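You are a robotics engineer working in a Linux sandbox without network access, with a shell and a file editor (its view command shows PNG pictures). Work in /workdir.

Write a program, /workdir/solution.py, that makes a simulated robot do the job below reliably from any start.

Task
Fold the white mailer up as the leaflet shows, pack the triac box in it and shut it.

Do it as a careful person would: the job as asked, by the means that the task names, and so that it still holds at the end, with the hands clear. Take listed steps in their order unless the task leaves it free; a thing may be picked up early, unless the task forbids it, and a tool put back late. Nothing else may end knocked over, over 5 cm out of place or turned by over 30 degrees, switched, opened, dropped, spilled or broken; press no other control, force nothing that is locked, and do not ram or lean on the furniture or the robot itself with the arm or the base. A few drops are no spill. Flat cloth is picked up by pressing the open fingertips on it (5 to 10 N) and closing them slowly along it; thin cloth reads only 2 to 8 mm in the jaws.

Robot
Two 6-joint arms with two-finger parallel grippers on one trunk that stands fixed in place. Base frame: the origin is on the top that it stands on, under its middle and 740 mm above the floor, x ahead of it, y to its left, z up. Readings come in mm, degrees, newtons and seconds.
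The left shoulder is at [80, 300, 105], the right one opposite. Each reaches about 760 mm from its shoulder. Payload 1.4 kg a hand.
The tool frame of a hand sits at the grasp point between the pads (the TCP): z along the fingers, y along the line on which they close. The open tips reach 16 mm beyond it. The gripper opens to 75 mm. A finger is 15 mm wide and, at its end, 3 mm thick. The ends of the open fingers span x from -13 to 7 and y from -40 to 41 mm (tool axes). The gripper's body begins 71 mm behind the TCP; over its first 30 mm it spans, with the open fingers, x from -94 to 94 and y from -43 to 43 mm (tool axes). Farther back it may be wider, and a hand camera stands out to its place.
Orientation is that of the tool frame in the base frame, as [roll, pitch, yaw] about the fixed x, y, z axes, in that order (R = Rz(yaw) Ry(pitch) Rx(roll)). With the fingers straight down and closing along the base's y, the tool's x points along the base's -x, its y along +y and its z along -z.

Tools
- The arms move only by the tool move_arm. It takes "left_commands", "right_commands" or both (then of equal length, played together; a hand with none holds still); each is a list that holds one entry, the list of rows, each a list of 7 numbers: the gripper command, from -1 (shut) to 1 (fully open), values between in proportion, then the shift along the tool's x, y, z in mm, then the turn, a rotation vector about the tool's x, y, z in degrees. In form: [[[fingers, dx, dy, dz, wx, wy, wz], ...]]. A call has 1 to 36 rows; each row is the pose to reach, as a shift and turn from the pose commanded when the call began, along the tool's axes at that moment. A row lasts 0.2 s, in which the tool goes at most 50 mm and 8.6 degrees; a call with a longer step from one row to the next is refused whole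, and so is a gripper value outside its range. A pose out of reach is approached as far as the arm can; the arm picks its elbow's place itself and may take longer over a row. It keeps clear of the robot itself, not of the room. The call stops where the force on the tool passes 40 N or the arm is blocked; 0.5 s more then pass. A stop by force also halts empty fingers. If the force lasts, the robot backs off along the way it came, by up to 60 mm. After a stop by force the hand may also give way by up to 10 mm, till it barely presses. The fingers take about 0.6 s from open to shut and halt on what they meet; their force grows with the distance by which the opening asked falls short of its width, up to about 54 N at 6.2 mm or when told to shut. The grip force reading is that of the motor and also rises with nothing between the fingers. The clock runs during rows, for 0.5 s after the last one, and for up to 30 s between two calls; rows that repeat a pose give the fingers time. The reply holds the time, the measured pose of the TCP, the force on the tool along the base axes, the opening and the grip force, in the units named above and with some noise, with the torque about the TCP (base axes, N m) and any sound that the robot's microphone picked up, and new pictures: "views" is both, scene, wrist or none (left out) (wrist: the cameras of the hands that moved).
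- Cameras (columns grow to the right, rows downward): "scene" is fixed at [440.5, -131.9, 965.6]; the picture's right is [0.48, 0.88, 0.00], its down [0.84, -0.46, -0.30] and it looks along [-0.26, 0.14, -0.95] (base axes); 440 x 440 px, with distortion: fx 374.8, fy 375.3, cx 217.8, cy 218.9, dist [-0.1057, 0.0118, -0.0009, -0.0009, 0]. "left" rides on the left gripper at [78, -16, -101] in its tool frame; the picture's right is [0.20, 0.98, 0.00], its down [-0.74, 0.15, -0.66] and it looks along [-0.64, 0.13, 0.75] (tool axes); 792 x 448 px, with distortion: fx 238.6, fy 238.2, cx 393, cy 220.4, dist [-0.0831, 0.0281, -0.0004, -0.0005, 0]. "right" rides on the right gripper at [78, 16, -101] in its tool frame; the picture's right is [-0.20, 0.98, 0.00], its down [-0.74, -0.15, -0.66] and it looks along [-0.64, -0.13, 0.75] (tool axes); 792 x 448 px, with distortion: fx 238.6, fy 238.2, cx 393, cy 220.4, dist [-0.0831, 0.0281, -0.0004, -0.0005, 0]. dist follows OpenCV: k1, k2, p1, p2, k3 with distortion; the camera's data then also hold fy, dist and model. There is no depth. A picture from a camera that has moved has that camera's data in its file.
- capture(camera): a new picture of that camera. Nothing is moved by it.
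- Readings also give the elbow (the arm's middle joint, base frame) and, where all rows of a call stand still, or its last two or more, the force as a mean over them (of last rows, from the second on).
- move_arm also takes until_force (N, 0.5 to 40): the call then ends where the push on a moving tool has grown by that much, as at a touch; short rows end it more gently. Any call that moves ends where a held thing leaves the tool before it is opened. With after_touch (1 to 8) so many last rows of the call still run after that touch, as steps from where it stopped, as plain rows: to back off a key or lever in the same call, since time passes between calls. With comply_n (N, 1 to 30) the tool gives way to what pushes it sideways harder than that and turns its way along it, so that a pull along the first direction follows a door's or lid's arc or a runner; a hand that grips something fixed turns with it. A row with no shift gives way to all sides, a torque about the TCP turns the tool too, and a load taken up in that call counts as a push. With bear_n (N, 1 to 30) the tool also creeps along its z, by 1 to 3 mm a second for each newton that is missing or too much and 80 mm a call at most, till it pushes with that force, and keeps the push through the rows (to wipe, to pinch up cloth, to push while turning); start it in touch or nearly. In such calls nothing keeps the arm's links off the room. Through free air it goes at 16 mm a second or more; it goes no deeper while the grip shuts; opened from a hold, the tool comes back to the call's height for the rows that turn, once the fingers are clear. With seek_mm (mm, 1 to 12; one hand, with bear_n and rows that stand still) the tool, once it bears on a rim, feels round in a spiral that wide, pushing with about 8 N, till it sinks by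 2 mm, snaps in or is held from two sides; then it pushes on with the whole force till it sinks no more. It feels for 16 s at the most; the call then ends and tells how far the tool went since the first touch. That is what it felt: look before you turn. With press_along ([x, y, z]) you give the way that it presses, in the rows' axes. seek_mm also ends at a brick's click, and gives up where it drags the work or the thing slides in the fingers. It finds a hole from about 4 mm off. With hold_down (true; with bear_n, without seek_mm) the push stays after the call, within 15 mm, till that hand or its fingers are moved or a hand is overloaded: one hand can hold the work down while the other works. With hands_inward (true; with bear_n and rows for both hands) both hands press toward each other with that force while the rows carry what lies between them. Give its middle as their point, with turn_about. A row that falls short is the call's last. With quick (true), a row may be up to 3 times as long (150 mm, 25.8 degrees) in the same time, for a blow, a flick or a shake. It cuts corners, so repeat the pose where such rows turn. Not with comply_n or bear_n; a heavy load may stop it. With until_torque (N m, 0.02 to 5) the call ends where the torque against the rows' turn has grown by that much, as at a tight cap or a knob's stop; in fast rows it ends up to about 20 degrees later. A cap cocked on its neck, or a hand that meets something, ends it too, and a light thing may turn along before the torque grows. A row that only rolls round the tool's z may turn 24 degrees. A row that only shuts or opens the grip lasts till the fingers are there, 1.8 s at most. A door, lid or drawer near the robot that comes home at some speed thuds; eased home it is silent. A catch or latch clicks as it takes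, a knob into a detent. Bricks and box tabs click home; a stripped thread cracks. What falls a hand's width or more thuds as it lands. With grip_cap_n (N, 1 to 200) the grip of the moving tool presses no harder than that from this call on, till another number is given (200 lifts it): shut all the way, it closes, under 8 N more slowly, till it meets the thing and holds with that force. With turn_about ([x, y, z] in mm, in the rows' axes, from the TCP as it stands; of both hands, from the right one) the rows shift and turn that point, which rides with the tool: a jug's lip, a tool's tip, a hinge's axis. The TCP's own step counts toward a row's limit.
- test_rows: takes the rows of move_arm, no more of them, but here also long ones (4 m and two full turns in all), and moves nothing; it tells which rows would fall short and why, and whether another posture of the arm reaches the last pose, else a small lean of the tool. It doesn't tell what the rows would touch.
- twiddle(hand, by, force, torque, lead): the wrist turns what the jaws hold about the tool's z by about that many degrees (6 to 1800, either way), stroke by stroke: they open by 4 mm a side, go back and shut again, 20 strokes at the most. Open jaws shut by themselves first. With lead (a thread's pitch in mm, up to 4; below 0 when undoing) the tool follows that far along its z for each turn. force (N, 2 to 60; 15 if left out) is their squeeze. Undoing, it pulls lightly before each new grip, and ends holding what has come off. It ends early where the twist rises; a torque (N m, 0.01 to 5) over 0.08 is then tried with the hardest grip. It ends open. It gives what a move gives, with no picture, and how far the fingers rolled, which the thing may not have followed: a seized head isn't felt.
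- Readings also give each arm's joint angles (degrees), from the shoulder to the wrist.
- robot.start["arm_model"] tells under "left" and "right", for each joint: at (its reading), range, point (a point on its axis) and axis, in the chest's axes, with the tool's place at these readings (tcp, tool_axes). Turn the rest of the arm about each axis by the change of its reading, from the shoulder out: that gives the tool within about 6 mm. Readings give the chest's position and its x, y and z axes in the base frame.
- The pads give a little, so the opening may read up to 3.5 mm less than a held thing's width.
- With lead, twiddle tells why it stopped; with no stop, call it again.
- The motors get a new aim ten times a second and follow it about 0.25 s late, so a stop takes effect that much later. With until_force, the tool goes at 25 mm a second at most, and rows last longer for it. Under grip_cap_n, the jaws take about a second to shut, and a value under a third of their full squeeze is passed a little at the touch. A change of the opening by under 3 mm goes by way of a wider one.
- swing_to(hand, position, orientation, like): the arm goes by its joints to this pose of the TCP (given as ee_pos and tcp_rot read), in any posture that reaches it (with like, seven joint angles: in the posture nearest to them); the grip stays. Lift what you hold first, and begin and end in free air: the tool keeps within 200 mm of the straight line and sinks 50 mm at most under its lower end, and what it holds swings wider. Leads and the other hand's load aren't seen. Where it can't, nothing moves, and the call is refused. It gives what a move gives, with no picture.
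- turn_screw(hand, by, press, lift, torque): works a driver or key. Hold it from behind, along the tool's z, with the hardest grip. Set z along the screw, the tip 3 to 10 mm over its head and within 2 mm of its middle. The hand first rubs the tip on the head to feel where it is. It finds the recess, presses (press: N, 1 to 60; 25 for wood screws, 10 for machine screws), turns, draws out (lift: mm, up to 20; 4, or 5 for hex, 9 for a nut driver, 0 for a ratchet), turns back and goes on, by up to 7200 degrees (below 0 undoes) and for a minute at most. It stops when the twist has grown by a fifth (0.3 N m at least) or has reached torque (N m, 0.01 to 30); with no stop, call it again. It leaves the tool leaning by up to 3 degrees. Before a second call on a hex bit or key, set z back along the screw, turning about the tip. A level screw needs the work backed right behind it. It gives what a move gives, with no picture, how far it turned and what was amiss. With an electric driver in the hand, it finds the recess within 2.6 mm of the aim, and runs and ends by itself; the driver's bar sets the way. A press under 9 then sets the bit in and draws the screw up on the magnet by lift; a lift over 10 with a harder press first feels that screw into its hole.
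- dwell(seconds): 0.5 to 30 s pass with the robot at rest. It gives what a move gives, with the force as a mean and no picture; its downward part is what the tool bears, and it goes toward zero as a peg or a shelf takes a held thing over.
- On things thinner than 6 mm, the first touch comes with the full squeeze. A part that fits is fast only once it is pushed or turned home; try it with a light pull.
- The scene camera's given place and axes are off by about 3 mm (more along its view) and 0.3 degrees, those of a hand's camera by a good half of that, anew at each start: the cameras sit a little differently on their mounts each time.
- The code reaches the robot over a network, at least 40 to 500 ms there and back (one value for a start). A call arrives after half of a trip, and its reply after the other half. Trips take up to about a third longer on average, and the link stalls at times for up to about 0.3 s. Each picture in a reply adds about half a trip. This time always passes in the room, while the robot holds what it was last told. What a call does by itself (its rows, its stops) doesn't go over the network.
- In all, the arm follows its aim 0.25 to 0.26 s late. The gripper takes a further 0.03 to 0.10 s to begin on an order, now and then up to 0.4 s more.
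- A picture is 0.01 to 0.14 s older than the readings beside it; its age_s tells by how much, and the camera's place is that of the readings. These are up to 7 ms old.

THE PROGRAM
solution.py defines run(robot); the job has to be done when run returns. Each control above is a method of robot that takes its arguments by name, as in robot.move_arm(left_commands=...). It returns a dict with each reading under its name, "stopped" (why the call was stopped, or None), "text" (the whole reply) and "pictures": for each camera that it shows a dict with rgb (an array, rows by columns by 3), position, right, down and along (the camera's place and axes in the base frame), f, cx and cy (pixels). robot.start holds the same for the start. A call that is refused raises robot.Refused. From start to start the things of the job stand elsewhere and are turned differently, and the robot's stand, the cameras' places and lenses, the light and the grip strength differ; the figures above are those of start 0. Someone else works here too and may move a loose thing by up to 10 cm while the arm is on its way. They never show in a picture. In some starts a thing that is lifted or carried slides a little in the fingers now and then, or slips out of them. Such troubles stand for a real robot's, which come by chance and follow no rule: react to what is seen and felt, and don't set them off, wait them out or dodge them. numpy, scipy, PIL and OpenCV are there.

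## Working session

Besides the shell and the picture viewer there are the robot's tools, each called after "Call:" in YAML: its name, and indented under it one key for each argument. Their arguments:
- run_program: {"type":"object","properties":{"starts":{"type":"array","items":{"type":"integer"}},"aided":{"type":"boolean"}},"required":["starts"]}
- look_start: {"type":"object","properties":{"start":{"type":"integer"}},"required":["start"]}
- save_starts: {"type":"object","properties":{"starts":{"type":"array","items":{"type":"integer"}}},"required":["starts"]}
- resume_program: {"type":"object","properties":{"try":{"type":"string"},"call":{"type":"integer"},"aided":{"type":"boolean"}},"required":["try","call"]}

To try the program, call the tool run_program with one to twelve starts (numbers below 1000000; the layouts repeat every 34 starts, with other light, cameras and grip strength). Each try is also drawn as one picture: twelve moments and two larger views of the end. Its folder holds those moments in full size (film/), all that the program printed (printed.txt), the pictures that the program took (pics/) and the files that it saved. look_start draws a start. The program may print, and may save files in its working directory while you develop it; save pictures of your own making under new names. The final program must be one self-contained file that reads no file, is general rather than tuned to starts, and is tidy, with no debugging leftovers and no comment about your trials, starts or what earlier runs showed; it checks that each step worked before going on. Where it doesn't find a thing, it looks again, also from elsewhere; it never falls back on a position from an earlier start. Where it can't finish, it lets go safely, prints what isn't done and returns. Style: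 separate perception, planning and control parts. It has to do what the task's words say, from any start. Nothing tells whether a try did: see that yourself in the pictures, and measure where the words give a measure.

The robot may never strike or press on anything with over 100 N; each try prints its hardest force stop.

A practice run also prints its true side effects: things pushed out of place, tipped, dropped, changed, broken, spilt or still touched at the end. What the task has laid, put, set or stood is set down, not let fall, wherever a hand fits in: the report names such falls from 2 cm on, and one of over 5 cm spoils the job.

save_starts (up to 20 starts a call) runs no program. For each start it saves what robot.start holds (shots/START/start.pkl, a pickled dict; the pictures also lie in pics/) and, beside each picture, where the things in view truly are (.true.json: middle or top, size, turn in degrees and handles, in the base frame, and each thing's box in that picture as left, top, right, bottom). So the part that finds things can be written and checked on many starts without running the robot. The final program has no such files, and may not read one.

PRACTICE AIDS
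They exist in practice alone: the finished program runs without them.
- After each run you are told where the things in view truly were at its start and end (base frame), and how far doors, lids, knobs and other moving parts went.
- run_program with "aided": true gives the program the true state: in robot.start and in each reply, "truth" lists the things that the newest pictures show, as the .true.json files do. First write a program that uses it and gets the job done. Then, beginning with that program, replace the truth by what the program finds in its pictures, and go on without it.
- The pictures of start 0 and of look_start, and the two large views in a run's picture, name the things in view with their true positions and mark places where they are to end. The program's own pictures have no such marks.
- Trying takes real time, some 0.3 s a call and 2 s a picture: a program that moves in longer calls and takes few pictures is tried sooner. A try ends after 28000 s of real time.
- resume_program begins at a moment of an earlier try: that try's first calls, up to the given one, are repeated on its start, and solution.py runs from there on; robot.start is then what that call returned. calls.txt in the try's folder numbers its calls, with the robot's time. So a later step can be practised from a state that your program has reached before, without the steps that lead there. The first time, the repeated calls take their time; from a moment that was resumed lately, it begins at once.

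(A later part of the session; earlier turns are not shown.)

Call:
run_program:
  starts: [34,45,54,55,59,60,62,49,35,46,52,57]
  aided: true

```text
start 34: the program ran to its end; ended at 453 s after 194 calls; force stops 0; side effects: none; picture: runs/054_start34/film.png
truly, at the start (base frame, mm): white mailer middle [207.0, -106.0, 2.0], turned 72.0 degrees; triac box middle [95.0, 148.0, 14.0], turned -159.0 degrees; white mailer inside top [203.0, -105.0, 3.0], turned 72.0 degrees; white mailer left front ear middle [243.0, -231.0, 2.0], turned to -0.0 degrees (shut 90.0, open 0.0); white mailer front wall middle [278.0, -130.0, 2.0], turned to 0.0 degrees (shut 90.0, open 0.0); white mailer left outer wall middle [171.0, -213.0, 2.0], turned to -0.0 degrees (shut 90.0, open 0.0); white mailer left wall top middle [162.0, -239.0, 2.0], turned to -0.0 degrees (shut 90.0, open 0.0); white mailer left inner wall middle [154.0, -264.0, 2.0], turned to 0.0 degrees (shut 90.0, open 0.0); white mailer right inner wall middle [259.0, 52.0, 2.0], turned to 0.0 degrees (shut 90.0, open 0.0); white mailer right front ear middle [311.0, -28.0, 2.0], turned to -0.0 degrees (shut 90.0, open 0.0); white mailer right wall top middle [251.0, 27.0, 2.0], turned to 0.0 degrees (shut 90.0, open 0.0); white mailer left back ear middle [103.0, -184.0, 2.0], turned to 0.0 degrees (shut 90.0, open 0.0); white mailer right outer wall middle [242.0, 1.0, 2.0], turned to -0.0 degrees (shut 90.0, open 0.0); white mailer back wall middle [135.0, -82.0, 2.0], turned to -0.0 degrees (shut 90.0, open 0.0); white mailer right back ear middle [170.0, 19.0, 2.0], turned to 0.0 degrees (shut 90.0, open 0.0); white mailer left lid wing middle [34.0, -148.0, 2.0], turned to 0.0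 degrees (shut 90.0, open 0.0)
truly, at the end (base frame, mm): white mailer middle [271.0, 79.0, 2.0], turned 165.0 degrees; triac box middle [237.0, 336.0, 14.0], turned -1.0 degrees; white mailer inside top [270.0, 75.0, 3.0], turned 165.0 degrees; white mailer tuck flap middle [275.0, 96.0, 153.0], turned to -1.3 degrees (shut 90.0, open 0.0); white mailer front wall middle [291.0, 152.0, 4.0], turned to 5.7 degrees (shut 90.0, open 0.0); white mailer left front ear middle [394.0, 122.0, 4.0], turned to 0.0 degrees (shut 90.0, open 0.0); white mailer lid middle [266.0, 63.0, 92.0], turned to 17.6 degrees (shut 90.0, open 0.0); white mailer left lid wing middle [357.0, 39.0, 93.0], turned to 1.2 degrees (shut 90.0, open 0.0); white mailer right lid wing middle [176.0, 88.0, 93.0], turned to 0.1 degrees (shut 90.0, open 0.0); white mailer left outer wall middle [379.0, 49.0, 1.0], turned to -0.4 degrees (shut 90.0, open 0.0); white mailer left wall top middle [406.0, 42.0, 1.0], turned to -0.0 degrees (shut 90.0, open 0.0); white mailer back wall middle [258.0, 34.0, 25.0], turned to 101.9 degrees (shut 90.0, open 0.0); white mailer right outer wall middle [162.0, 109.0, 2.0], turned to 0.1 degrees (shut 90.0, open 0.0); white mailer left inner wall middle [431.0, 35.0, 1.0], turned to -0.0 degrees (shut 90.0, open 0.0); white mailer right wall top middle [136.0, 116.0, 2.0], turned to -0.0 degrees (shut 90.0, open 0.0); white mailer left back ear middle [351.0, -7.0, 27.0], turned to -45.1 degrees (shut 90.0, open 0.0)
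truly, parts that move: white mailer left front ear turns from 90 (shut) to 0 (open) degrees: -0 at the start, -0 to -0 on the way, 0 at the end; white mailer front wall turns from 90 (shut) to 0 (open) degrees: 0 at the start, 0 to 29.5 on the way, 5.7 at the end; white mailer left outer wall turns from 90 (shut) to 0 (open) degrees: -0 at the start, -0.6 to 0.1 on the way, -0.4 at the end; white mailer left wall top turns from 90 (shut) to 0 (open) degrees: -0 at the start, -0 to -0 on the way, -0 at the end; white mailer left inner wall turns from 90 (shut) to 0 (open) degrees: 0 at the start, 0 to 0 on the way, -0 at the end; white mailer right inner wall turns from 90 (shut) to 0 (open) degrees: 0 at the start, 0 to 0 on the way, -0 at the end; white mailer right front ear turns from 90 (shut) to 0 (open) degrees: -0 at the start, -0 to 0.2 on the way, 0.1 at the end; white mailer right wall top turns from 90 (shut) to 0 (open) degrees: 0 at the start, 0 to 0 on the way, -0 at the end

start 45: the program ran to its end; ended at 269 s after 119 calls; force stops 0; side effects: mailer front is still touched; mailer right dust is still touched; picture: runs/054_start45/film.png
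truly, at the start (base frame, mm): white mailer middle [182.0, 118.0, 2.0], turned 106.0 degrees; triac box middle [71.0, 448.0, 14.0], turned 177.0 degrees; white mailer inside top [178.0, 117.0, 3.0], turned 106.0 degrees; white mailer right front ear middle [223.0, 242.0, 2.0], turned to -0.0 degrees (shut 90.0, open 0.0); white mailer front wall middle [254.0, 139.0, 2.0], turned to 0.0 degrees (shut 90.0, open 0.0); white mailer right outer wall middle [151.0, 226.0, 2.0], turned to -0.0 degrees (shut 90.0, open 0.0); white mailer right wall top middle [143.0, 253.0, 2.0], turned to 0.0 degrees (shut 90.0, open 0.0); white mailer right inner wall middle [136.0, 278.0, 2.0], turned to 0.0 degrees (shut 90.0, open 0.0); white mailer left front ear middle [283.0, 36.0, 2.0], turned to -0.0 degrees (shut 90.0, open 0.0); white mailer left inner wall middle [228.0, -42.0, 2.0], turned to 0.0 degrees (shut 90.0, open 0.0); white mailer right back ear middle [81.0, 201.0, 2.0], turned to 0.0 degrees (shut 90.0, open 0.0); white mailer left wall top middle [221.0, -16.0, 2.0], turned to -0.0 degrees (shut 90.0, open 0.0); white mailer left outer wall middle [213.0, 10.0, 2.0], turned to -0.0 degrees (shut 90.0, open 0.0); white mailer back wall middle [109.0, 97.0, 2.0], turned to -0.0 degrees (shut 90.0, open 0.0); white mailer left back ear middle [140.0, -5.0, 2.0], turned to 0.0 degrees (shut 90.0, open 0.0); white mailer right lid wing middle [11.0, 167.0, 2.0], turned to 0.0 degrees (shut 90.0, open 0.0)
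truly, at the end (base frame, mm): white mailer middle [152.0, 127.0, 48.0], turned 169.0 degrees; triac box middle [71.0, 448.0, 14.0], turned 177.0 degrees; white mailer inside top [152.0, 124.0, 51.0], turned 169.0 degrees; white mailer left front ear middle [265.0, 180.0, 11.0], turned to 0.0 degrees (shut 90.0, open 0.0); white mailer front wall middle [164.0, 200.0, 39.0], turned to 20.3 degrees (shut 90.0, open 0.0); white mailer left outer wall middle [259.0, 107.0, 20.0], turned to 2.1 degrees (shut 90.0, open 0.0); white mailer left wall top middle [286.0, 102.0, 14.0], turned to 0.1 degrees (shut 90.0, open 0.0); white mailer left inner wall middle [311.0, 98.0, 8.0], turned to -0.0 degrees (shut 90.0, open 0.0); white mailer left lid wing middle [224.0, -35.0, 60.0], turned to 0.7 degrees (shut 90.0, open 0.0); white mailer right front ear middle [62.0, 218.0, 68.0], turned to 5.3 degrees (shut 90.0, open 0.0); white mailer tuck flap middle [127.0, -84.0, 102.0], turned to 0.9 degrees (shut 90.0, open 0.0); white mailer left back ear middle [245.0, 36.0, 38.0], turned to 0.8 degrees (shut 90.0, open 0.0); white mailer back wall middle [144.0, 54.0, 66.0], turned to 0.1 degrees (shut 90.0, open 0.0); white mailer right outer wall middle [48.0, 148.0, 82.0], turned to 11.4 degrees (shut 90.0, open 0.0); white mailer right wall top middle [24.0, 154.0, 94.0], turned to 0.9 degrees (shut 90.0, open 0.0); white mailer lid middle [135.0, -17.0, 84.0], turned to 0.6 degrees (shut 90.0, open 0.0)
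truly, parts that move: white mailer right front ear turns from 90 (shut) to 0 (open) degrees: -0 at the start, -8 to 31.1 on the way, 5.3 at the end; white mailer front wall turns from 90 (shut) to 0 (open) degrees: 0 at the start, 0 to 46.8 on the way, 20.3 at the end; white mailer right outer wall turns from 90 (shut) to 0 (open) degrees: -0 at the start, -0.3 to 25.9 on the way, 11.4 at the end; white mailer right wall top turns from 90 (shut) to 0 (open) degrees: 0 at the start, 0 to 7.6 on the way, 0.9 at the end; white mailer right inner wall turns from 90 (shut) to 0 (open) degrees: 0 at the start, 0 to 1.1 on the way, 1 at the end; white mailer left front ear turns from 90 (shut) to 0 (open) degrees: -0 at the start, -0 to 0.1 on the way, 0 at the end; white mailer left inner wall turns from 90 (shut) to 0 (open) degrees: 0 at the start, 0 to 0 on the way, -0 at the end; white mailer right back ear turns from 90 (shut) to 0 (open) degrees: 0 at the start, -15.6 to 0.1 on the way, -15.6 at the end

start 54: the program ran to its end; ended at 991 s after 428 calls; force stops 0; side effects: none; picture: runs/054_start54/film.png
truly, at the start (base frame, mm): white mailer middle [163.0, -56.0, 2.0], turned 61.0 degrees; triac box middle [251.0, 311.0, 14.0], turned -96.0 degrees; white mailer inside top [159.0, -54.0, 3.0], turned 61.0 degrees; white mailer left front ear middle [176.0, -186.0, 2.0], turned to -0.0 degrees (shut 90.0, open 0.0); white mailer right inner wall middle [243.0, 90.0, 2.0], turned to 0.0 degrees (shut 90.0, open 0.0); white mailer front wall middle [228.0, -92.0, 2.0], turned to 0.0 degrees (shut 90.0, open 0.0); white mailer right wall top middle [230.0, 66.0, 2.0], turned to 0.0 degrees (shut 90.0, open 0.0); white mailer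 right outer wall middle [217.0, 42.0, 2.0], turned to -0.0 degrees (shut 90.0, open 0.0); white mailer right front ear middle [279.0, 2.0, 2.0], turned to -0.0 degrees (shut 90.0, open 0.0); white mailer left outer wall middle [108.0, -154.0, 2.0], turned to -0.0 degrees (shut 90.0, open 0.0); white mailer left wall top middle [95.0, -178.0, 2.0], turned to -0.0 degrees (shut 90.0, open 0.0); white mailer left inner wall middle [82.0, -202.0, 2.0], turned to 0.0 degrees (shut 90.0, open 0.0); white mailer right back ear middle [150.0, 74.0, 2.0], turned to 0.0 degrees (shut 90.0, open 0.0); white mailer right lid wing middle [77.0, 99.0, 2.0], turned to 0.0 degrees (shut 90.0, open 0.0); white mailer left back ear middle [46.0, -114.0, 2.0], turned to 0.0 degrees (shut 90.0, open 0.0); white mailer back wall middle [96.0, -19.0, 2.0], turned to -0.0 degrees (shut 90.0, open 0.0)
truly, at the end (base frame, mm): white mailer middle [259.0, 36.0, 2.0], turned -85.0 degrees; triac box middle [247.0, 38.0, 17.0], turned -86.0 degrees; white mailer inside top [263.0, 36.0, 3.0], turned -85.0 degrees; white mailer left wall top middle [252.0, 121.0, 49.0], turned to 93.8 degrees (shut 90.0, open 0.0); white mailer left outer wall middle [252.0, 124.0, 26.0], turned to 89.4 degrees (shut 90.0, open 0.0); white mailer left inner wall middle [253.0, 117.0, 26.0], turned to 85.3 degrees (shut 90.0, open 0.0); white mailer left lid wing middle [253.0, 109.0, 31.0], turned to 100.8 degrees (shut 90.0, open 0.0); white mailer right wall top middle [266.0, -49.0, 50.0], turned to 77.8 degrees (shut 90.0, open 0.0); white mailer right back ear middle [295.0, -47.0, 24.0], turned to 89.5 degrees (shut 90.0, open 0.0); white mailer right outer wall middle [266.0, -52.0, 26.0], turned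 to 89.5 degrees (shut 90.0, open 0.0); white mailer right inner wall middle [266.0, -45.0, 28.0], turned to 101.1 degrees (shut 90.0, open 0.0); white mailer right lid wing middle [265.0, -38.0, 31.0], turned to 101.0 degrees (shut 90.0, open 0.0); white mailer back wall middle [310.0, 40.0, 26.0], turned to 91.6 degrees (shut 90.0, open 0.0); white mailer lid middle [260.0, 36.0, 47.0], turned to 90.9 degrees (shut 90.0, open 0.0); white mailer tuck flap middle [210.0, 32.0, 25.0], turned to 88.4 degrees (shut 90.0, open 0.0); white mailer front wall middle [206.0, 32.0, 25.0], turned to 85.1 degrees (shut 90.0, open 0.0)
truly, parts that move: white mailer left front ear turns from 90 (shut) to 0 (open) degrees: -0 at the start, -48.8 to 156.2 on the way, 89.5 at the end; white mailer right inner wall turns from 90 (shut) to 0 (open) degrees: 0 at the start, 0 to 111.2 on the way, 101.1 at the end; white mailer front wall turns from 90 (shut) to 0 (open) degrees: 0 at the start, -0.2 to 152.8 on the way, 85.1 at the end; white mailer right wall top turns from 90 (shut) to 0 (open) degrees: 0 at the start, 0 to 98.9 on the way, 77.8 at the end; white mailer right outer wall turns from 90 (shut) to 0 (open) degrees: -0 at the start, -0 to 90.6 on the way, 89.5 at the end; white mailer right front ear turns from 90 (shut) to 0 (open) degrees: -0 at the start, -52.7 to 153.7 on the way, 89.5 at the end; white mailer left outer wall turns from 90 (shut) to 0 (open) degrees: -0 at the start, -0.1 to 90.6 on the way, 89.4 at the end; white mailer left wall top turns from 90 (shut) to 0 (open) degrees: -0 at the start, -0 to 98.4 on the way, 93.8 at the end

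start 55: the program ran to its end; ended at 940 s after 407 calls; force stops 0; side effects: none; picture: runs/054_start55/film.png
truly, at the start (base frame, mm): white mailer middle [150.0, -69.0, 2.0], turned 121.0 degrees; triac box middle [184.0, 211.0, 14.0], turned 126.0 degrees; white mailer left inner wall middle [236.0, -211.0, 2.0], turned to 0.0 degrees (shut 90.0, open 0.0); white mailer left wall top middle [222.0, -188.0, 2.0], turned to -0.0 degrees (shut 90.0, open 0.0); white mailer left front ear middle [269.0, -122.0, 2.0], turned to -0.0 degrees (shut 90.0, open 0.0); white mailer left outer wall middle [208.0, -165.0, 2.0], turned to -0.0 degrees (shut 90.0, open 0.0); white mailer left back ear middle [142.0, -199.0, 2.0], turned to 0.0 degrees (shut 90.0, open 0.0); white mailer front wall middle [215.0, -30.0, 2.0], turned to 0.0 degrees (shut 90.0, open 0.0); white mailer right front ear middle [158.0, 61.0, 2.0], turned to -0.0 degrees (shut 90.0, open 0.0); white mailer left lid wing middle [70.0, -227.0, 2.0], turned to 0.0 degrees (shut 90.0, open 0.0); white mailer back wall middle [85.0, -108.0, 2.0], turned to -0.0 degrees (shut 90.0, open 0.0); white mailer right inner wall middle [64.0, 74.0, 2.0], turned to 0.0 degrees (shut 90.0, open 0.0); white mailer right wall top middle [78.0, 51.0, 2.0], turned to 0.0 degrees (shut 90.0, open 0.0); white mailer right outer wall middle [92.0, 28.0, 2.0], turned to -0.0 degrees (shut 90.0, open 0.0); white mailer lid middle [22.0, -146.0, 2.0], turned to -0.0 degrees (shut 90.0, open 0.0)
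truly, at the end (base frame, mm): white mailer middle [245.0, 41.0, 2.0], turned -86.0 degrees; triac box middle [233.0, 37.0, 17.0], turned 92.0 degrees; white mailer inside top [249.0, 41.0, 3.0], turned -86.0 degrees; white mailer left wall top middle [240.0, 126.0, 50.0], turned to 82.4 degrees (shut 90.0, open 0.0); white mailer left outer wall middle [240.0, 129.0, 26.0], turned to 89.4 degrees (shut 90.0, open 0.0); white mailer left inner wall middle [240.0, 122.0, 27.0], turned to 96.7 degrees (shut 90.0, open 0.0); white mailer left lid wing middle [240.0, 114.0, 30.0], turned to 100.8 degrees (shut 90.0, open 0.0); white mailer right wall top middle [250.0, -44.0, 50.0], turned to 80.0 degrees (shut 90.0, open 0.0); white mailer right back ear middle [279.0, -43.0, 24.0], turned to 89.5 degrees (shut 90.0, open 0.0); white mailer right outer wall middle [251.0, -48.0, 26.0], turned to 89.5 degrees (shut 90.0, open 0.0); white mailer right inner wall middle [250.0, -41.0, 27.0], turned to 99.0 degrees (shut 90.0, open 0.0); white mailer back wall middle [296.0, 44.0, 26.0], turned to 91.6 degrees (shut 90.0, open 0.0); white mailer right lid wing middle [249.0, -33.0, 30.0], turned to 100.8 degrees (shut 90.0, open 0.0); white mailer lid middle [245.0, 41.0, 47.0], turned to 91.0 degrees (shut 90.0, open 0.0); white mailer tuck flap middle [196.0, 37.0, 24.0], turned to 88.5 degrees (shut 90.0, open 0.0); white mailer front wall middle [193.0, 37.0, 25.0], turned to 88.8 degrees (shut 90.0, open 0.0)
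truly, parts that move: white mailer left inner wall turns from 90 (shut) to 0 (open) degrees: 0 at the start, 0 to 113.9 on the way, 96.7 at the end; white mailer left wall top turns from 90 (shut) to 0 (open) degrees: -0 at the start, -0 to 98.3 on the way, 82.4 at the end; white mailer left front ear turns from 90 (shut) to 0 (open) degrees: -0 at the start, -18.3 to 154.5 on the way, 89.4 at the end; white mailer left outer wall turns from 90 (shut) to 0 (open) degrees: -0 at the start, -0.4 to 90.6 on the way, 89.4 at the end; white mailer left back ear turns from 90 (shut) to 0 (open) degrees: 0 at the start, -27.8 to 149.2 on the way, 89.4 at the end; white mailer front wall turns from 90 (shut) to 0 (open) degrees: 0 at the start, 0 to 142.6 on the way, 88.8 at the end; white mailer right front ear turns from 90 (shut) to 0 (open) degrees: -0 at the start, -18.3 to 152.1 on the way, 89.4 at the end; white mailer left lid wing turns from 90 (shut) to 0 (open) degrees: 0 at the start, 0 to 172 on the way, 100.8 at the end

start 59: the program ran to its end; ended at 1110 s after 448 calls; force stops 0; side effects: none; picture: runs/054_start59/film.png
truly, at the start (base frame, mm): white mailer middle [212.0, -89.0, 2.0], turned 93.0 degrees; triac box middle [67.0, 138.0, 14.0], turned -176.0 degrees; white mailer inside top [208.0, -89.0, 3.0], turned 93.0 degrees; white mailer left front ear middle [291.0, -192.0, 2.0], turned to -0.0 degrees (shut 90.0, open 0.0); white mailer left inner wall middle [220.0, -255.0, 2.0], turned to 0.0 degrees (shut 90.0, open 0.0); white mailer left wall top middle [219.0, -229.0, 2.0], turned to 0.0 degrees (shut 90.0, open 0.0); white mailer left outer wall middle [217.0, -201.0, 2.0], turned to -0.0 degrees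 (shut 90.0, open 0.0); white mailer front wall middle [287.0, -86.0, 2.0], turned to -0.0 degrees (shut 90.0, open 0.0); white mailer left back ear middle [143.0, -199.0, 2.0], turned to 0.0 degrees (shut 90.0, open 0.0); white mailer right inner wall middle [205.0, 77.0, 2.0], turned to 0.0 degrees (shut 90.0, open 0.0); white mailer right front ear middle [281.0, 21.0, 2.0], turned to -0.0 degrees (shut 90.0, open 0.0); white mailer right wall top middle [206.0, 51.0, 2.0], turned to 0.0 degrees (shut 90.0, open 0.0); white mailer right outer wall middle [207.0, 23.0, 2.0], turned to -0.0 degrees (shut 90.0, open 0.0); white mailer back wall middle [137.0, -92.0, 2.0], turned to -0.0 degrees (shut 90.0, open 0.0); white mailer left lid wing middle [66.0, -190.0, 2.0], turned to 0.0 degrees (shut 90.0, open 0.0); white mailer right back ear middle [133.0, 15.0, 2.0], turned to 0.0 degrees (shut 90.0, open 0.0)
truly, at the end (base frame, mm): white mailer middle [247.0, 30.0, 2.0], turned -88.0 degrees; triac box middle [234.0, 31.0, 17.0], turned 92.0 degrees; white mailer inside top [251.0, 30.0, 3.0], turned -88.0 degrees; white mailer left wall top middle [244.0, 115.0, 50.0], turned to 81.3 degrees (shut 90.0, open 0.0); white mailer left outer wall middle [244.0, 118.0, 26.0], turned to 89.5 degrees (shut 90.0, open 0.0); white mailer left inner wall middle [244.0, 111.0, 27.0], turned to 97.8 degrees (shut 90.0, open 0.0); white mailer left lid wing middle [244.0, 104.0, 31.0], turned to 101.0 degrees (shut 90.0, open 0.0); white mailer right wall top middle [249.0, -55.0, 50.0], turned to 82.3 degrees (shut 90.0, open 0.0); white mailer right back ear middle [278.0, -54.0, 24.0], turned to 89.4 degrees (shut 90.0, open 0.0); white mailer right outer wall middle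 [249.0, -59.0, 26.0], turned to 89.4 degrees (shut 90.0, open 0.0); white mailer right inner wall middle [249.0, -51.0, 27.0], turned to 96.7 degrees (shut 90.0, open 0.0); white mailer back wall middle [297.0, 32.0, 26.0], turned to 91.6 degrees (shut 90.0, open 0.0); white mailer right lid wing middle [249.0, -44.0, 31.0], turned to 101.0 degrees (shut 90.0, open 0.0); white mailer lid middle [247.0, 30.0, 47.0], turned to 90.9 degrees (shut 90.0, open 0.0); white mailer tuck flap middle [198.0, 28.0, 25.0], turned to 88.5 degrees (shut 90.0, open 0.0); white mailer front wall middle [194.0, 28.0, 25.0], turned to 87.2 degrees (shut 90.0, open 0.0)
truly, parts that move: white mailer left front ear turns from 90 (shut) to 0 (open) degrees: -0 at the start, -37.9 to 154.7 on the way, 89.4 at the end; white mailer left inner wall turns from 90 (shut) to 0 (open) degrees: 0 at the start, 0 to 113.8 on the way, 97.8 at the end; white mailer left wall top turns from 90 (shut) to 0 (open) degrees: 0 at the start, 0 to 98.6 on the way, 81.3 at the end; white mailer left outer wall turns from 90 (shut) to 0 (open) degrees: -0 at the start, -0.3 to 90.6 on the way, 89.5 at the end; white mailer front wall turns from 90 (shut) to 0 (open) degrees: -0 at the start, -0 to 149 on the way, 87.2 at the end; white mailer left back ear turns from 90 (shut) to 0 (open) degrees: 0 at the start, -32 to 148.6 on the way, 89.4 at the end; white mailer right inner wall turns from 90 (shut) to 0 (open) degrees: 0 at the start, 0 to 109.8 on the way, 96.7 at the end; white mailer right front ear turns from 90 (shut) to 0 (open) degrees: -0 at the start, -37.9 to 155 on the way, 89.4 at the end

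start 60: the program ran to its end; ended at 667 s after 268 calls; force stops 0; side effects: none; picture: runs/054_start60/film.png
truly, at the start (base frame, mm): white mailer middle [197.0, -137.0, 2.0], turned 107.0 degrees; white mailer inside top [194.0, -138.0, 3.0], turned 107.0 degrees; white mailer left front ear middle [300.0, -218.0, 2.0], turned to -0.0 degrees (shut 90.0, open 0.0); white mailer left inner wall middle [246.0, -296.0, 2.0], turned to -0.0 degrees (shut 90.0, open 0.0); white mailer left wall top middle [238.0, -271.0, 2.0], turned to -0.0 degrees (shut 90.0, open 0.0); white mailer left outer wall middle [230.0, -245.0, 2.0], turned to -0.0 degrees (shut 90.0, open 0.0); white mailer front wall middle [269.0, -115.0, 2.0], turned to 0.0 degrees (shut 90.0, open 0.0); white mailer left back ear middle [158.0, -261.0, 2.0], turned to 0.0 degrees (shut 90.0, open 0.0); white mailer back wall middle [125.0, -159.0, 2.0], turned to -0.0 degrees (shut 90.0, open 0.0); white mailer left lid wing middle [81.0, -271.0, 2.0], turned to 0.0 degrees (shut 90.0, open 0.0); white mailer right front ear middle [237.0, -13.0, 2.0], turned to -0.0 degrees (shut 90.0, open 0.0); white mailer right outer wall middle [165.0, -30.0, 2.0], turned to -0.0 degrees (shut 90.0, open 0.0); white mailer lid middle [54.0, -181.0, 2.0], turned to -0.0 degrees (shut 90.0, open 0.0); white mailer right inner wall middle [149.0, 22.0, 2.0], turned to 0.0 degrees (shut 90.0, open 0.0); white mailer right wall top middle [157.0, -3.0, 2.0], turned to 0.0 degrees (shut 90.0, open 0.0); white mailer right back ear middle [95.0, -56.0, 2.0], turned to 0.0 degrees (shut 90.0, open 0.0)
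truly, at the end (base frame, mm): white mailer middle [248.0, -49.0, 2.0], turned -92.0 degrees; triac box middle [246.0, 347.0, 14.0], turned -1.0 degrees; white mailer inside top [252.0, -50.0, 3.0], turned -92.0 degrees; white mailer left wall top middle [253.0, 69.0, 43.0], turned to 41.1 degrees (shut 90.0, open 0.0); white mailer left inner wall middle [252.0, 47.0, 54.0], turned to 67.0 degrees (shut 90.0, open 0.0); white mailer left outer wall middle [253.0, 54.0, 20.0], turned to 51.4 degrees (shut 90.0, open 0.0); white mailer left back ear middle [289.0, 35.0, 30.0], turned to 87.0 degrees (shut 90.0, open 0.0); white mailer left lid wing middle [334.0, 41.0, 96.0], turned to -0.6 degrees (shut 90.0, open 0.0); white mailer left front ear middle [220.0, 38.0, 26.0], turned to 86.9 degrees (shut 90.0, open 0.0); white mailer lid middle [329.0, -53.0, 95.0], turned to -0.3 degrees (shut 90.0, open 0.0); white mailer back wall middle [307.0, -52.0, 25.0], turned to 72.5 degrees (shut 90.0, open 0.0); white mailer right lid wing middle [325.0, -147.0, 96.0], turned to 0.0 degrees (shut 90.0, open 0.0); white mailer front wall middle [194.0, -47.0, 25.0], turned to 84.8 degrees (shut 90.0, open 0.0); white mailer tuck flap middle [351.0, -54.0, 162.0], turned to -0.0 degrees (shut 90.0, open 0.0); white mailer right back ear middle [302.0, -159.0, 23.0], turned to -0.6 degrees (shut 90.0, open 0.0); white mailer right inner wall middle [241.0, -216.0, 3.0], turned to 0.2 degrees (shut 90.0, open 0.0)
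truly, parts that move: white mailer left front ear turns from 90 (shut) to 0 (open) degrees: -0 at the start, -16.4 to 152.7 on the way, 86.9 at the end; white mailer left inner wall turns from 90 (shut) to 0 (open) degrees: -0 at the start, -0 to 119.1 on the way, 67 at the end; white mailer left wall top turns from 90 (shut) to 0 (open) degrees: -0 at the start, -0 to 92.1 on the way, 41.1 at the end; white mailer left outer wall turns from 90 (shut) to 0 (open) degrees: -0 at the start, -0.2 to 90.6 on the way, 51.4 at the end; white mailer front wall turns from 90 (shut) to 0 (open) degrees: 0 at the start, 0 to 142 on the way, 84.8 at the end; white mailer left back ear turns from 90 (shut) to 0 (open) degrees: 0 at the start, -9.3 to 149.7 on the way, 87 at the end; white mailer back wall turns from 90 (shut) to 0 (open) degrees: -0 at the start, -0 to 140.6 on the way, 72.5 at the end; white mailer left lid wing turns from 90 (shut) to 0 (open) degrees: 0 at the start, -0.7 to 4.5 on the way, -0.6 at the end

start 62: the program ran to its end; ended at 289 s after 116 calls; force stops 0; side effects: none; picture: runs/054_start62/film.png
truly, at the start (base frame, mm): white mailer middle [115.0, 99.0, 2.0], turned 91.0 degrees; triac box middle [161.0, 436.0, 14.0], turned -159.0 degrees; white mailer inside top [111.0, 99.0, 3.0], turned 91.0 degrees; white mailer right inner wall middle [111.0, 265.0, 2.0], turned to 0.0 degrees (shut 90.0, open 0.0); white mailer right wall top middle [111.0, 239.0, 2.0], turned to 0.0 degrees (shut 90.0, open 0.0); white mailer right outer wall middle [112.0, 211.0, 2.0], turned to -0.0 degrees (shut 90.0, open 0.0); white mailer right back ear middle [38.0, 204.0, 2.0], turned to 0.0 degrees (shut 90.0, open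 0.0); white mailer left inner wall middle [119.0, -67.0, 2.0], turned to 0.0 degrees (shut 90.0, open 0.0); white mailer right front ear middle [186.0, 208.0, 2.0], turned to -0.0 degrees (shut 90.0, open 0.0); white mailer left wall top middle [118.0, -41.0, 2.0], turned to -0.0 degrees (shut 90.0, open 0.0); white mailer right lid wing middle [-38.0, 189.0, 2.0], turned to 0.0 degrees (shut 90.0, open 0.0); white mailer left outer wall middle [117.0, -14.0, 2.0], turned to -0.0 degrees (shut 90.0, open 0.0)
truly, at the end (base frame, mm): white mailer middle [244.0, 38.0, 2.0], turned -177.0 degrees; triac box middle [161.0, 436.0, 14.0], turned -159.0 degrees; white mailer inside top [244.0, 34.0, 3.0], turned -177.0 degrees; white mailer left front ear middle [347.0, 118.0, 2.0], turned to 0.1 degrees (shut 90.0, open 0.0); white mailer front wall middle [240.0, 114.0, 2.0], turned to 0.3 degrees (shut 90.0, open 0.0); white mailer left outer wall middle [356.0, 45.0, 1.0], turned to -0.3 degrees (shut 90.0, open 0.0); white mailer left lid wing middle [341.0, -9.0, 101.0], turned to 1.4 degrees (shut 90.0, open 0.0); white mailer left wall top middle [384.0, 46.0, 1.0], turned to -0.0 degrees (shut 90.0, open 0.0); white mailer left inner wall middle [410.0, 48.0, 1.0], turned to -0.0 degrees (shut 90.0, open 0.0); white mailer tuck flap middle [247.0, -14.0, 170.0], turned to 0.0 degrees (shut 90.0, open 0.0); white mailer lid middle [247.0, -14.0, 99.0], turned to 1.0 degrees (shut 90.0, open 0.0); white mailer left back ear middle [353.0, -13.0, 24.0], turned to -14.5 degrees (shut 90.0, open 0.0); white mailer right front ear middle [133.0, 107.0, 2.0], turned to 0.0 degrees (shut 90.0, open 0.0); white mailer back wall middle [247.0, -13.0, 26.0], turned to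 88.8 degrees (shut 90.0, open 0.0); white mailer right lid wing middle [153.0, -19.0, 101.0], turned to 0.0 degrees (shut 90.0, open 0.0); white mailer right back ear middle [141.0, -25.0, 24.0], turned to -14.5 degrees (shut 90.0, open 0.0)
truly, parts that move: white mailer right inner wall turns from 90 (shut) to 0 (open) degrees: 0 at the start, 0 to 0 on the way, 0 at the end; white mailer right wall top turns from 90 (shut) to 0 (open) degrees: 0 at the start, 0 to 0 on the way, 0 at the end; white mailer right outer wall turns from 90 (shut) to 0 (open) degrees: -0 at the start, -0.2 to 0.3 on the way, -0 at the end; white mailer right back ear turns from 90 (shut) to 0 (open) degrees: 0 at the start, -30.4 to 0 on the way, -14.5 at the end; white mailer left inner wall turns from 90 (shut) to 0 (open) degrees: 0 at the start, 0 to 0 on the way, -0 at the end; white mailer right front ear turns from 90 (shut) to 0 (open) degrees: -0 at the start, -0 to -0 on the way, 0 at the end; white mailer left wall top turns from 90 (shut) to 0 (open) degrees: -0 at the start, -0 to -0 on the way, -0 at the end; white mailer right lid wing turns from 90 (shut) to 0 (open) degrees: 0 at the start, 0 to 0 on the way, 0 at the end

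start 49: the program ran to its end; ended at 952 s after 411 calls; force stops 0; side effects: none; picture: runs/054_start49/film.png
truly, at the start (base frame, mm): white mailer middle [137.0, -108.0, 2.0], turned 95.0 degrees; triac box middle [47.0, 114.0, 14.0], turned 25.0 degrees; white mailer inside top [133.0, -108.0, 3.0], turned 95.0 degrees; white mailer left front ear middle [220.0, -208.0, 2.0], turned to -0.0 degrees (shut 90.0, open 0.0); white mailer left inner wall middle [152.0, -274.0, 2.0], turned to 0.0 degrees (shut 90.0, open 0.0); white mailer left wall top middle [149.0, -247.0, 2.0], turned to -0.0 degrees (shut 90.0, open 0.0); white mailer left outer wall middle [147.0, -220.0, 2.0], turned to -0.0 degrees (shut 90.0, open 0.0); white mailer front wall middle [212.0, -101.0, 2.0], turned to 0.0 degrees (shut 90.0, open 0.0); white mailer left back ear middle [73.0, -221.0, 2.0], turned to 0.0 degrees (shut 90.0, open 0.0); white mailer back wall middle [62.0, -114.0, 2.0], turned to -0.0 degrees (shut 90.0, open 0.0); white mailer right outer wall middle [128.0, 4.0, 2.0], turned to -0.0 degrees (shut 90.0, open 0.0); white mailer left lid wing middle [-5.0, -214.0, 2.0], turned to 0.0 degrees (shut 90.0, open 0.0)
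truly, at the end (base frame, mm): white mailer middle [263.0, 33.0, 2.0], turned -85.0 degrees; triac box middle [252.0, 34.0, 17.0], turned -85.0 degrees; white mailer inside top [267.0, 33.0, 3.0], turned -85.0 degrees; white mailer left wall top middle [255.0, 118.0, 50.0], turned to 80.0 degrees (shut 90.0, open 0.0); white mailer left outer wall middle [255.0, 121.0, 26.0], turned to 89.5 degrees (shut 90.0, open 0.0); white mailer left inner wall middle [255.0, 114.0, 27.0], turned to 99.0 degrees (shut 90.0, open 0.0); white mailer left lid wing middle [256.0, 106.0, 30.0], turned to 100.8 degrees (shut 90.0, open 0.0); white mailer right wall top middle [270.0, -52.0, 50.0], turned to 80.7 degrees (shut 90.0, open 0.0); white mailer right back ear middle [299.0, -49.0, 24.0], turned to 89.4 degrees (shut 90.0, open 0.0); white mailer right outer wall middle [271.0, -55.0, 26.0], turned to 89.5 degrees (shut 90.0, open 0.0); white mailer right inner wall middle [270.0, -48.0, 27.0], turned to 98.3 degrees (shut 90.0, open 0.0); white mailer right lid wing middle [269.0, -41.0, 30.0], turned to 100.8 degrees (shut 90.0, open 0.0); white mailer back wall middle [313.0, 38.0, 26.0], turned to 91.6 degrees (shut 90.0, open 0.0); white mailer lid middle [263.0, 33.0, 47.0], turned to 91.1 degrees (shut 90.0, open 0.0); white mailer tuck flap middle [214.0, 28.0, 24.0], turned to 88.2 degrees (shut 90.0, open 0.0); white mailer front wall middle [208.0, 28.0, 25.0], turned to 82.6 degrees (shut 90.0, open 0.0)
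truly, parts that move: white mailer left front ear turns from 90 (shut) to 0 (open) degrees: -0 at the start, -22.6 to 154.9 on the way, 89.6 at the end; white mailer left inner wall turns from 90 (shut) to 0 (open) degrees: 0 at the start, 0 to 111.4 on the way, 99 at the end; white mailer left wall top turns from 90 (shut) to 0 (open) degrees: -0 at the start, -0.1 to 98.4 on the way, 80 at the end; white mailer left outer wall turns from 90 (shut) to 0 (open) degrees: -0 at the start, -1.1 to 90.6 on the way, 89.5 at the end; white mailer front wall turns from 90 (shut) to 0 (open) degrees: 0 at the start, 0 to 144.2 on the way, 82.6 at the end; white mailer left back ear turns from 90 (shut) to 0 (open) degrees: 0 at the start, -23.1 to 148.6 on the way, 89.4 at the end; white mailer back wall turns from 90 (shut) to 0 (open) degrees: -0 at the start, -0.1 to 146.1 on the way, 91.6 at the end; white mailer right outer wall turns from 90 (shut) to 0 (open) degrees: -0 at the start, -0.1 to 90.5 on the way, 89.5 at the end

start 35: the program ran to its end; ended at 917 s after 406 calls; force stops 0; side effects: none; picture: runs/054_start35/film.png
truly, at the start (base frame, mm): white mailer middle [215.0, 161.0, 2.0], turned 55.0 degrees; triac box middle [156.0, 513.0, 14.0], turned -122.0 degrees; white mailer inside top [212.0, 164.0, 3.0], turned 55.0 degrees; white mailer right inner wall middle [311.0, 298.0, 2.0], turned to 0.0 degrees (shut 90.0, open 0.0); white mailer right wall top middle [296.0, 276.0, 2.0], turned to 0.0 degrees (shut 90.0, open 0.0); white mailer right front ear middle [337.0, 206.0, 2.0], turned to -0.0 degrees (shut 90.0, open 0.0); white mailer right outer wall middle [280.0, 253.0, 2.0], turned to -0.0 degrees (shut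 90.0, open 0.0); white mailer right back ear middle [216.0, 292.0, 2.0], turned to 0.0 degrees (shut 90.0, open 0.0); white mailer front wall middle [277.0, 118.0, 2.0], turned to 0.0 degrees (shut 90.0, open 0.0); white mailer right lid wing middle [146.0, 325.0, 2.0], turned to 0.0 degrees (shut 90.0, open 0.0); white mailer back wall middle [153.0, 205.0, 2.0], turned to -0.0 degrees (shut 90.0, open 0.0); white mailer lid middle [93.0, 247.0, 2.0], turned to -0.0 degrees (shut 90.0, open 0.0); white mailer left front ear middle [215.0, 31.0, 2.0], turned to -0.0 degrees (shut 90.0, open 0.0); white mailer left outer wall middle [151.0, 69.0, 2.0], turned to -0.0 degrees (shut 90.0, open 0.0); white mailer left back ear middle [93.0, 116.0, 2.0], turned to 0.0 degrees (shut 90.0, open 0.0); white mailer left wall top middle [135.0, 47.0, 2.0], turned to -0.0 degrees (shut 90.0, open 0.0)
truly, at the end (base frame, mm): white mailer middle [253.0, 32.0, 2.0], turned -88.0 degrees; triac box middle [243.0, 34.0, 17.0], turned 91.0 degrees; white mailer inside top [257.0, 32.0, 3.0], turned -88.0 degrees; white mailer left wall top middle [250.0, 117.0, 50.0], turned to 84.0 degrees (shut 90.0, open 0.0); white mailer left outer wall middle [250.0, 120.0, 26.0], turned to 89.4 degrees (shut 90.0, open 0.0); white mailer left inner wall middle [250.0, 113.0, 27.0], turned to 95.1 degrees (shut 90.0, open 0.0); white mailer left lid wing middle [250.0, 105.0, 31.0], turned to 101.0 degrees (shut 90.0, open 0.0); white mailer right wall top middle [255.0, -54.0, 50.0], turned to 83.0 degrees (shut 90.0, open 0.0); white mailer right back ear middle [284.0, -53.0, 24.0], turned to 89.4 degrees (shut 90.0, open 0.0); white mailer right outer wall middle [255.0, -57.0, 26.0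], turned to 89.4 degrees (shut 90.0, open 0.0); white mailer right inner wall middle [255.0, -50.0, 27.0], turned to 96.1 degrees (shut 90.0, open 0.0); white mailer right lid wing middle [255.0, -42.0, 31.0], turned to 100.8 degrees (shut 90.0, open 0.0); white mailer back wall middle [303.0, 33.0, 26.0], turned to 91.6 degrees (shut 90.0, open 0.0); white mailer lid middle [253.0, 32.0, 47.0], turned to 90.9 degrees (shut 90.0, open 0.0); white mailer tuck flap middle [204.0, 30.0, 25.0], turned to 88.5 degrees (shut 90.0, open 0.0); white mailer front wall middle [200.0, 30.0, 25.0], turned to 86.3 degrees (shut 90.0, open 0.0)
truly, parts that move: white mailer right inner wall turns from 90 (shut) to 0 (open) degrees: 0 at the start, 0 to 109.4 on the way, 96.1 at the end; white mailer right wall top turns from 90 (shut) to 0 (open) degrees: 0 at the start, 0 to 98.8 on the way, 83 at the end; white mailer right front ear turns from 90 (shut) to 0 (open) degrees: -0 at the start, -46.1 to 151.6 on the way, 89.4 at the end; white mailer right outer wall turns from 90 (shut) to 0 (open) degrees: -0 at the start, -0.2 to 90.6 on the way, 89.4 at the end; white mailer right back ear turns from 90 (shut) to 0 (open) degrees: 0 at the start, -27.8 to 152.1 on the way, 89.4 at the end; white mailer front wall turns from 90 (shut) to 0 (open) degrees: 0 at the start, 0 to 151.1 on the way, 86.3 at the end; white mailer right lid wing turns from 90 (shut) to 0 (open) degrees: 0 at the start, 0 to 172 on the way, 100.8 at the end; white mailer back wall turns from 90 (shut) to 0 (open) degrees: -0 at the start, -0 to 148.1 on the way, 91.6 at the end

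start 46: the program ran to its end; ended at 447 s after 172 calls; force stops 0; side effects: none; picture: runs/054_start46/film.png
truly, at the start (base frame, mm): white mailer middle [182.0, -173.0, 2.0], turned 98.0 degrees; triac box middle [217.0, 145.0, 14.0], turned 67.0 degrees; white mailer inside top [178.0, -173.0, 3.0], turned 98.0 degrees; white mailer left front ear middle [270.0, -268.0, 2.0], turned to -0.0 degrees (shut 90.0, open 0.0); white mailer front wall middle [256.0, -162.0, 2.0], turned to 0.0 degrees (shut 90.0, open 0.0); white mailer left wall top middle [201.0, -311.0, 2.0], turned to -0.0 degrees (shut 90.0, open 0.0); white mailer left inner wall middle [205.0, -337.0, 2.0], turned to 0.0 degrees (shut 90.0, open 0.0); white mailer left outer wall middle [197.0, -284.0, 2.0], turned to -0.0 degrees (shut 90.0, open 0.0); white mailer left back ear middle [123.0, -289.0, 2.0], turned to 0.0 degrees (shut 90.0, open 0.0); white mailer back wall middle [107.0, -183.0, 2.0], turned to -0.0 degrees (shut 90.0, open 0.0); white mailer right inner wall middle [158.0, -8.0, 2.0], turned to 0.0 degrees (shut 90.0, open 0.0); white mailer lid middle [34.0, -193.0, 2.0], turned to -0.0 degrees (shut 90.0, open 0.0)
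truly, at the end (base frame, mm): white mailer middle [190.0, 132.0, 2.0], turned -170.0 degrees; triac box middle [223.0, 351.0, 14.0], turned -180.0 degrees; white mailer left front ear middle [283.0, 223.0, 2.0], turned to 0.1 degrees (shut 90.0, open 0.0); white mailer left lid wing middle [290.0, 104.0, 100.0], turned to 1.3 degrees (shut 90.0, open 0.0); white mailer left inner wall middle [354.0, 160.0, 1.0], turned to 0.0 degrees (shut 90.0, open 0.0); white mailer left wall top middle [328.0, 156.0, 2.0], turned to 0.0 degrees (shut 90.0, open 0.0); white mailer left outer wall middle [301.0, 151.0, 2.0], turned to -0.1 degrees (shut 90.0, open 0.0); white mailer front wall middle [178.0, 206.0, 2.0], turned to 0.6 degrees (shut 90.0, open 0.0); white mailer left back ear middle [303.0, 90.0, 25.0], turned to -27.3 degrees (shut 90.0, open 0.0); white mailer tuck flap middle [197.0, 93.0, 169.0], turned to 0.0 degrees (shut 90.0, open 0.0); white mailer lid middle [198.0, 88.0, 99.0], turned to 1.5 degrees (shut 90.0, open 0.0); white mailer back wall middle [199.0, 83.0, 26.0], turned to 93.0 degrees (shut 90.0, open 0.0); white mailer right front ear middle [72.0, 187.0, 2.0], turned to 0.2 degrees (shut 90.0, open 0.0); white mailer right lid wing middle [105.0, 72.0, 100.0], turned to 0.0 degrees (shut 90.0, open 0.0); white mailer right outer wall middle [79.0, 113.0, 2.0], turned to 0.1 degrees (shut 90.0, open 0.0); white mailer right back ear middle [97.0, 55.0, 25.0], turned to -27.3 degrees (shut 90.0, open 0.0)
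truly, parts that move: white mailer left front ear turns from 90 (shut) to 0 (open) degrees: -0 at the start, -0 to 0.1 on the way, 0.1 at the end; white mailer front wall turns from 90 (shut) to 0 (open) degrees: 0 at the start, 0 to 0.7 on the way, 0.6 at the end; white mailer left wall top turns from 90 (shut) to 0 (open) degrees: -0 at the start, -0 to -0 on the way, 0 at the end; white mailer left inner wall turns from 90 (shut) to 0 (open) degrees: 0 at the start, 0 to 0 on the way, 0 at the end; white mailer left outer wall turns from 90 (shut) to 0 (open) degrees: -0 at the start, -0.3 to 0.1 on the way, -0.1 at the end; white mailer left back ear turns from 90 (shut) to 0 (open) degrees: 0 at the start, -54 to 0.7 on the way, -27.3 at the end; white mailer back wall turns from 90 (shut) to 0 (open) degrees: -0 at the start, -0.1 to 155 on the way, 93 at the end; white mailer right inner wall turns from 90 (shut) to 0 (open) degrees: 0 at the start, 0 to 0 on the way, 0 at the end

start 52: the program ran to its end; ended at 1164 s after 466 calls; force stops 0; side effects: none; picture: runs/054_start52/film.png
truly, at the start (base frame, mm): white mailer middle [206.0, -170.0, 2.0], turned 90.0 degrees; triac box middle [184.0, 138.0, 14.0], turned 169.0 degrees; white mailer inside top [202.0, -170.0, 3.0], turned 90.0 degrees; white mailer left front ear middle [281.0, -276.0, 2.0], turned to -0.0 degrees (shut 90.0, open 0.0); white mailer front wall middle [282.0, -169.0, 2.0], turned to 0.0 degrees (shut 90.0, open 0.0); white mailer left wall top middle [208.0, -310.0, 2.0], turned to 0.0 degrees (shut 90.0, open 0.0); white mailer left outer wall middle [207.0, -283.0, 2.0], turned to -0.0 degrees (shut 90.0, open 0.0); white mailer left inner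 wall middle [208.0, -336.0, 2.0], turned to 0.0 degrees (shut 90.0, open 0.0); white mailer right front ear middle [280.0, -62.0, 2.0], turned to -0.0 degrees (shut 90.0, open 0.0); white mailer left back ear middle [133.0, -278.0, 2.0], turned to 0.0 degrees (shut 90.0, open 0.0); white mailer back wall middle [131.0, -171.0, 2.0], turned to -0.0 degrees (shut 90.0, open 0.0); white mailer right outer wall middle [205.0, -58.0, 2.0], turned to -0.0 degrees (shut 90.0, open 0.0); white mailer right wall top middle [205.0, -30.0, 2.0], turned to 0.0 degrees (shut 90.0, open 0.0); white mailer left lid wing middle [57.0, -265.0, 2.0], turned to 0.0 degrees (shut 90.0, open 0.0); white mailer right inner wall middle [205.0, -4.0, 2.0], turned to 0.0 degrees (shut 90.0, open 0.0); white mailer right back ear middle [131.0, -64.0, 2.0], turned to 0.0 degrees (shut 90.0, open 0.0)
truly, at the end (base frame, mm): white mailer inside top [1.0, 139.0, 3.0], turned -39.0 degrees; white mailer right lid wing middle [83.0, 91.0, 90.0], turned to -4.9 degrees (shut 90.0, open 0.0); white mailer back wall middle [31.0, 175.0, 26.0], turned to 91.4 degrees (shut 90.0, open 0.0); white mailer right wall top middle [65.0, 82.0, 50.0], turned to 85.8 degrees (shut 90.0, open 0.0); white mailer lid middle [10.0, 150.0, 88.0], turned to 38.1 degrees (shut 90.0, open 0.0); white mailer right outer wall middle [67.0, 80.0, 26.0], turned to 89.4 degrees (shut 90.0, open 0.0); white mailer tuck flap middle [-18.0, 115.0, 142.0], turned to -0.1 degrees (shut 90.0, open 0.0); white mailer left wall top middle [-68.0, 189.0, 50.0], turned to 78.5 degrees (shut 90.0, open 0.0); white mailer front wall middle [-34.0, 96.0, 25.0], turned to 91.6 degrees (shut 90.0, open 0.0); white mailer left outer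 wall middle [-70.0, 191.0, 26.0], turned to 89.5 degrees (shut 90.0, open 0.0)
truly, parts that move: white mailer left front ear turns from 90 (shut) to 0 (open) degrees: -0 at the start, -35.6 to 154.7 on the way, 89.5 at the end; white mailer front wall turns from 90 (shut) to 0 (open) degrees: 0 at the start, 0 to 148.4 on the way, 91.6 at the end; white mailer left wall top turns from 90 (shut) to 0 (open) degrees: 0 at the start, 0 to 98.6 on the way, 78.5 at the end; white mailer left outer wall turns from 90 (shut) to 0 (open) degrees: -0 at the start, -0.5 to 90.7 on the way, 89.5 at the end; white mailer left inner wall turns from 90 (shut) to 0 (open) degrees: 0 at the start, 0 to 110.3 on the way, 100.4 at the end; white mailer right front ear turns from 90 (shut) to 0 (open) degrees: -0 at the start, -35.6 to 152.9 on the way, 89.4 at the end; white mailer left back ear turns from 90 (shut) to 0 (open) degrees: 0 at the start, -18.6 to 150.4 on the way, 89.5 at the end; white mailer back wall turns from 90 (shut) to 0 (open) degrees: -0 at the start, -0 to 144.4 on the way, 91.4 at the end

start 57: the program ran to its end; ended at 1107 s after 425 calls; force stops 1, the hardest at 40 N; side effects: none; picture: runs/054_start57/film.png
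truly, at the start (base frame, mm): white mailer middle [207.0, -138.0, 2.0], turned 116.0 degrees; triac box middle [145.0, 111.0, 14.0], turned -137.0 degrees; white mailer inside top [204.0, -140.0, 3.0], turned 116.0 degrees; white mailer left inner wall middle [280.0, -287.0, 2.0], turned to 0.0 degrees (shut 90.0, open 0.0); white mailer left front ear middle [321.0, -202.0, 2.0], turned to -0.0 degrees (shut 90.0, open 0.0); white mailer left wall top middle [268.0, -264.0, 2.0], turned to -0.0 degrees (shut 90.0, open 0.0); white mailer left outer wall middle [256.0, -239.0, 2.0], turned to -0.0 degrees (shut 90.0, open 0.0); white mailer left back ear middle [187.0, -266.0, 2.0], turned to 0.0 degrees (shut 90.0, open 0.0); white mailer front wall middle [275.0, -105.0, 2.0], turned to 0.0 degrees (shut 90.0, open 0.0); white mailer left lid wing middle [113.0, -288.0, 2.0], turned to 0.0 degrees (shut 90.0, open 0.0); white mailer back wall middle [139.0, -171.0, 2.0], turned to -0.0 degrees (shut 90.0, open 0.0); white mailer lid middle [73.0, -203.0, 2.0], turned to -0.0 degrees (shut 90.0, open 0.0); white mailer right back ear middle [94.0, -74.0, 2.0], turned to 0.0 degrees (shut 90.0, open 0.0); white mailer right inner wall middle [134.0, 12.0, 2.0], turned to 0.0 degrees (shut 90.0, open 0.0); white mailer tuck flap middle [10.0, -234.0, 2.0], turned to 0.0 degrees (shut 90.0, open 0.0)
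truly, at the end (base frame, mm): white mailer middle [244.0, 29.0, 2.0], turned -87.0 degrees; triac box middle [232.0, 27.0, 17.0], turned 92.0 degrees; white mailer inside top [248.0, 30.0, 3.0], turned -87.0 degrees; white mailer left wall top middle [239.0, 115.0, 50.0], turned to 82.7 degrees (shut 90.0, open 0.0); white mailer left outer wall middle [239.0, 118.0, 26.0], turned to 89.4 degrees (shut 90.0, open 0.0); white mailer left inner wall middle [240.0, 111.0, 27.0], turned to 96.4 degrees (shut 90.0, open 0.0); white mailer left lid wing middle [240.0, 103.0, 31.0], turned to 101.5 degrees (shut 90.0, open 0.0); white mailer left front ear middle [207.0, 113.0, 27.0], turned to 89.6 degrees (shut 90.0, open 0.0); white mailer right wall top middle [248.0, -56.0, 50.0], turned to 81.2 degrees (shut 90.0, open 0.0); white mailer right back ear middle [277.0, -54.0, 24.0], turned to 89.4 degrees (shut 90.0, open 0.0); white mailer right outer wall middle [248.0, -59.0, 26.0], turned to 89.5 degrees (shut 90.0, open 0.0); white mailer right inner wall middle [248.0, -52.0, 27.0], turned to 97.9 degrees (shut 90.0, open 0.0); white mailer right lid wing middle [247.0, -44.0, 31.0], turned to 101.5 degrees (shut 90.0, open 0.0); white mailer back wall middle [295.0, 32.0, 26.0], turned to 91.6 degrees (shut 90.0, open 0.0); white mailer right front ear middle [216.0, -57.0, 27.0], turned to 89.4 degrees (shut 90.0, open 0.0); white mailer lid middle [244.0, 29.0, 47.0], turned to 90.9 degrees (shut 90.0, open 0.0)
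truly, parts that move: white mailer left inner wall turns from 90 (shut) to 0 (open) degrees: 0 at the start, 0 to 112.2 on the way, 96.4 at the end; white mailer left front ear turns from 90 (shut) to 0 (open) degrees: -0 at the start, -27.9 to 155 on the way, 89.6 at the end; white mailer left wall top turns from 90 (shut) to 0 (open) degrees: -0 at the start, -0 to 98.7 on the way, 82.7 at the end; white mailer left outer wall turns from 90 (shut) to 0 (open) degrees: -0 at the start, -0.4 to 90.6 on the way, 89.4 at the end; white mailer left back ear turns from 90 (shut) to 0 (open) degrees: 0 at the start, -27.8 to 148 on the way, 89.4 at the end; white mailer front wall turns from 90 (shut) to 0 (open) degrees: 0 at the start, 0 to 146.5 on the way, 83.3 at the end; white mailer left lid wing turns from 90 (shut) to 0 (open) degrees: 0 at the start, 0 to 172 on the way, 101.5 at the end; white mailer back wall turns from 90 (shut) to 0 (open) degrees: -0 at the start, -0.1 to 148 on the way, 91.6 at the end
```

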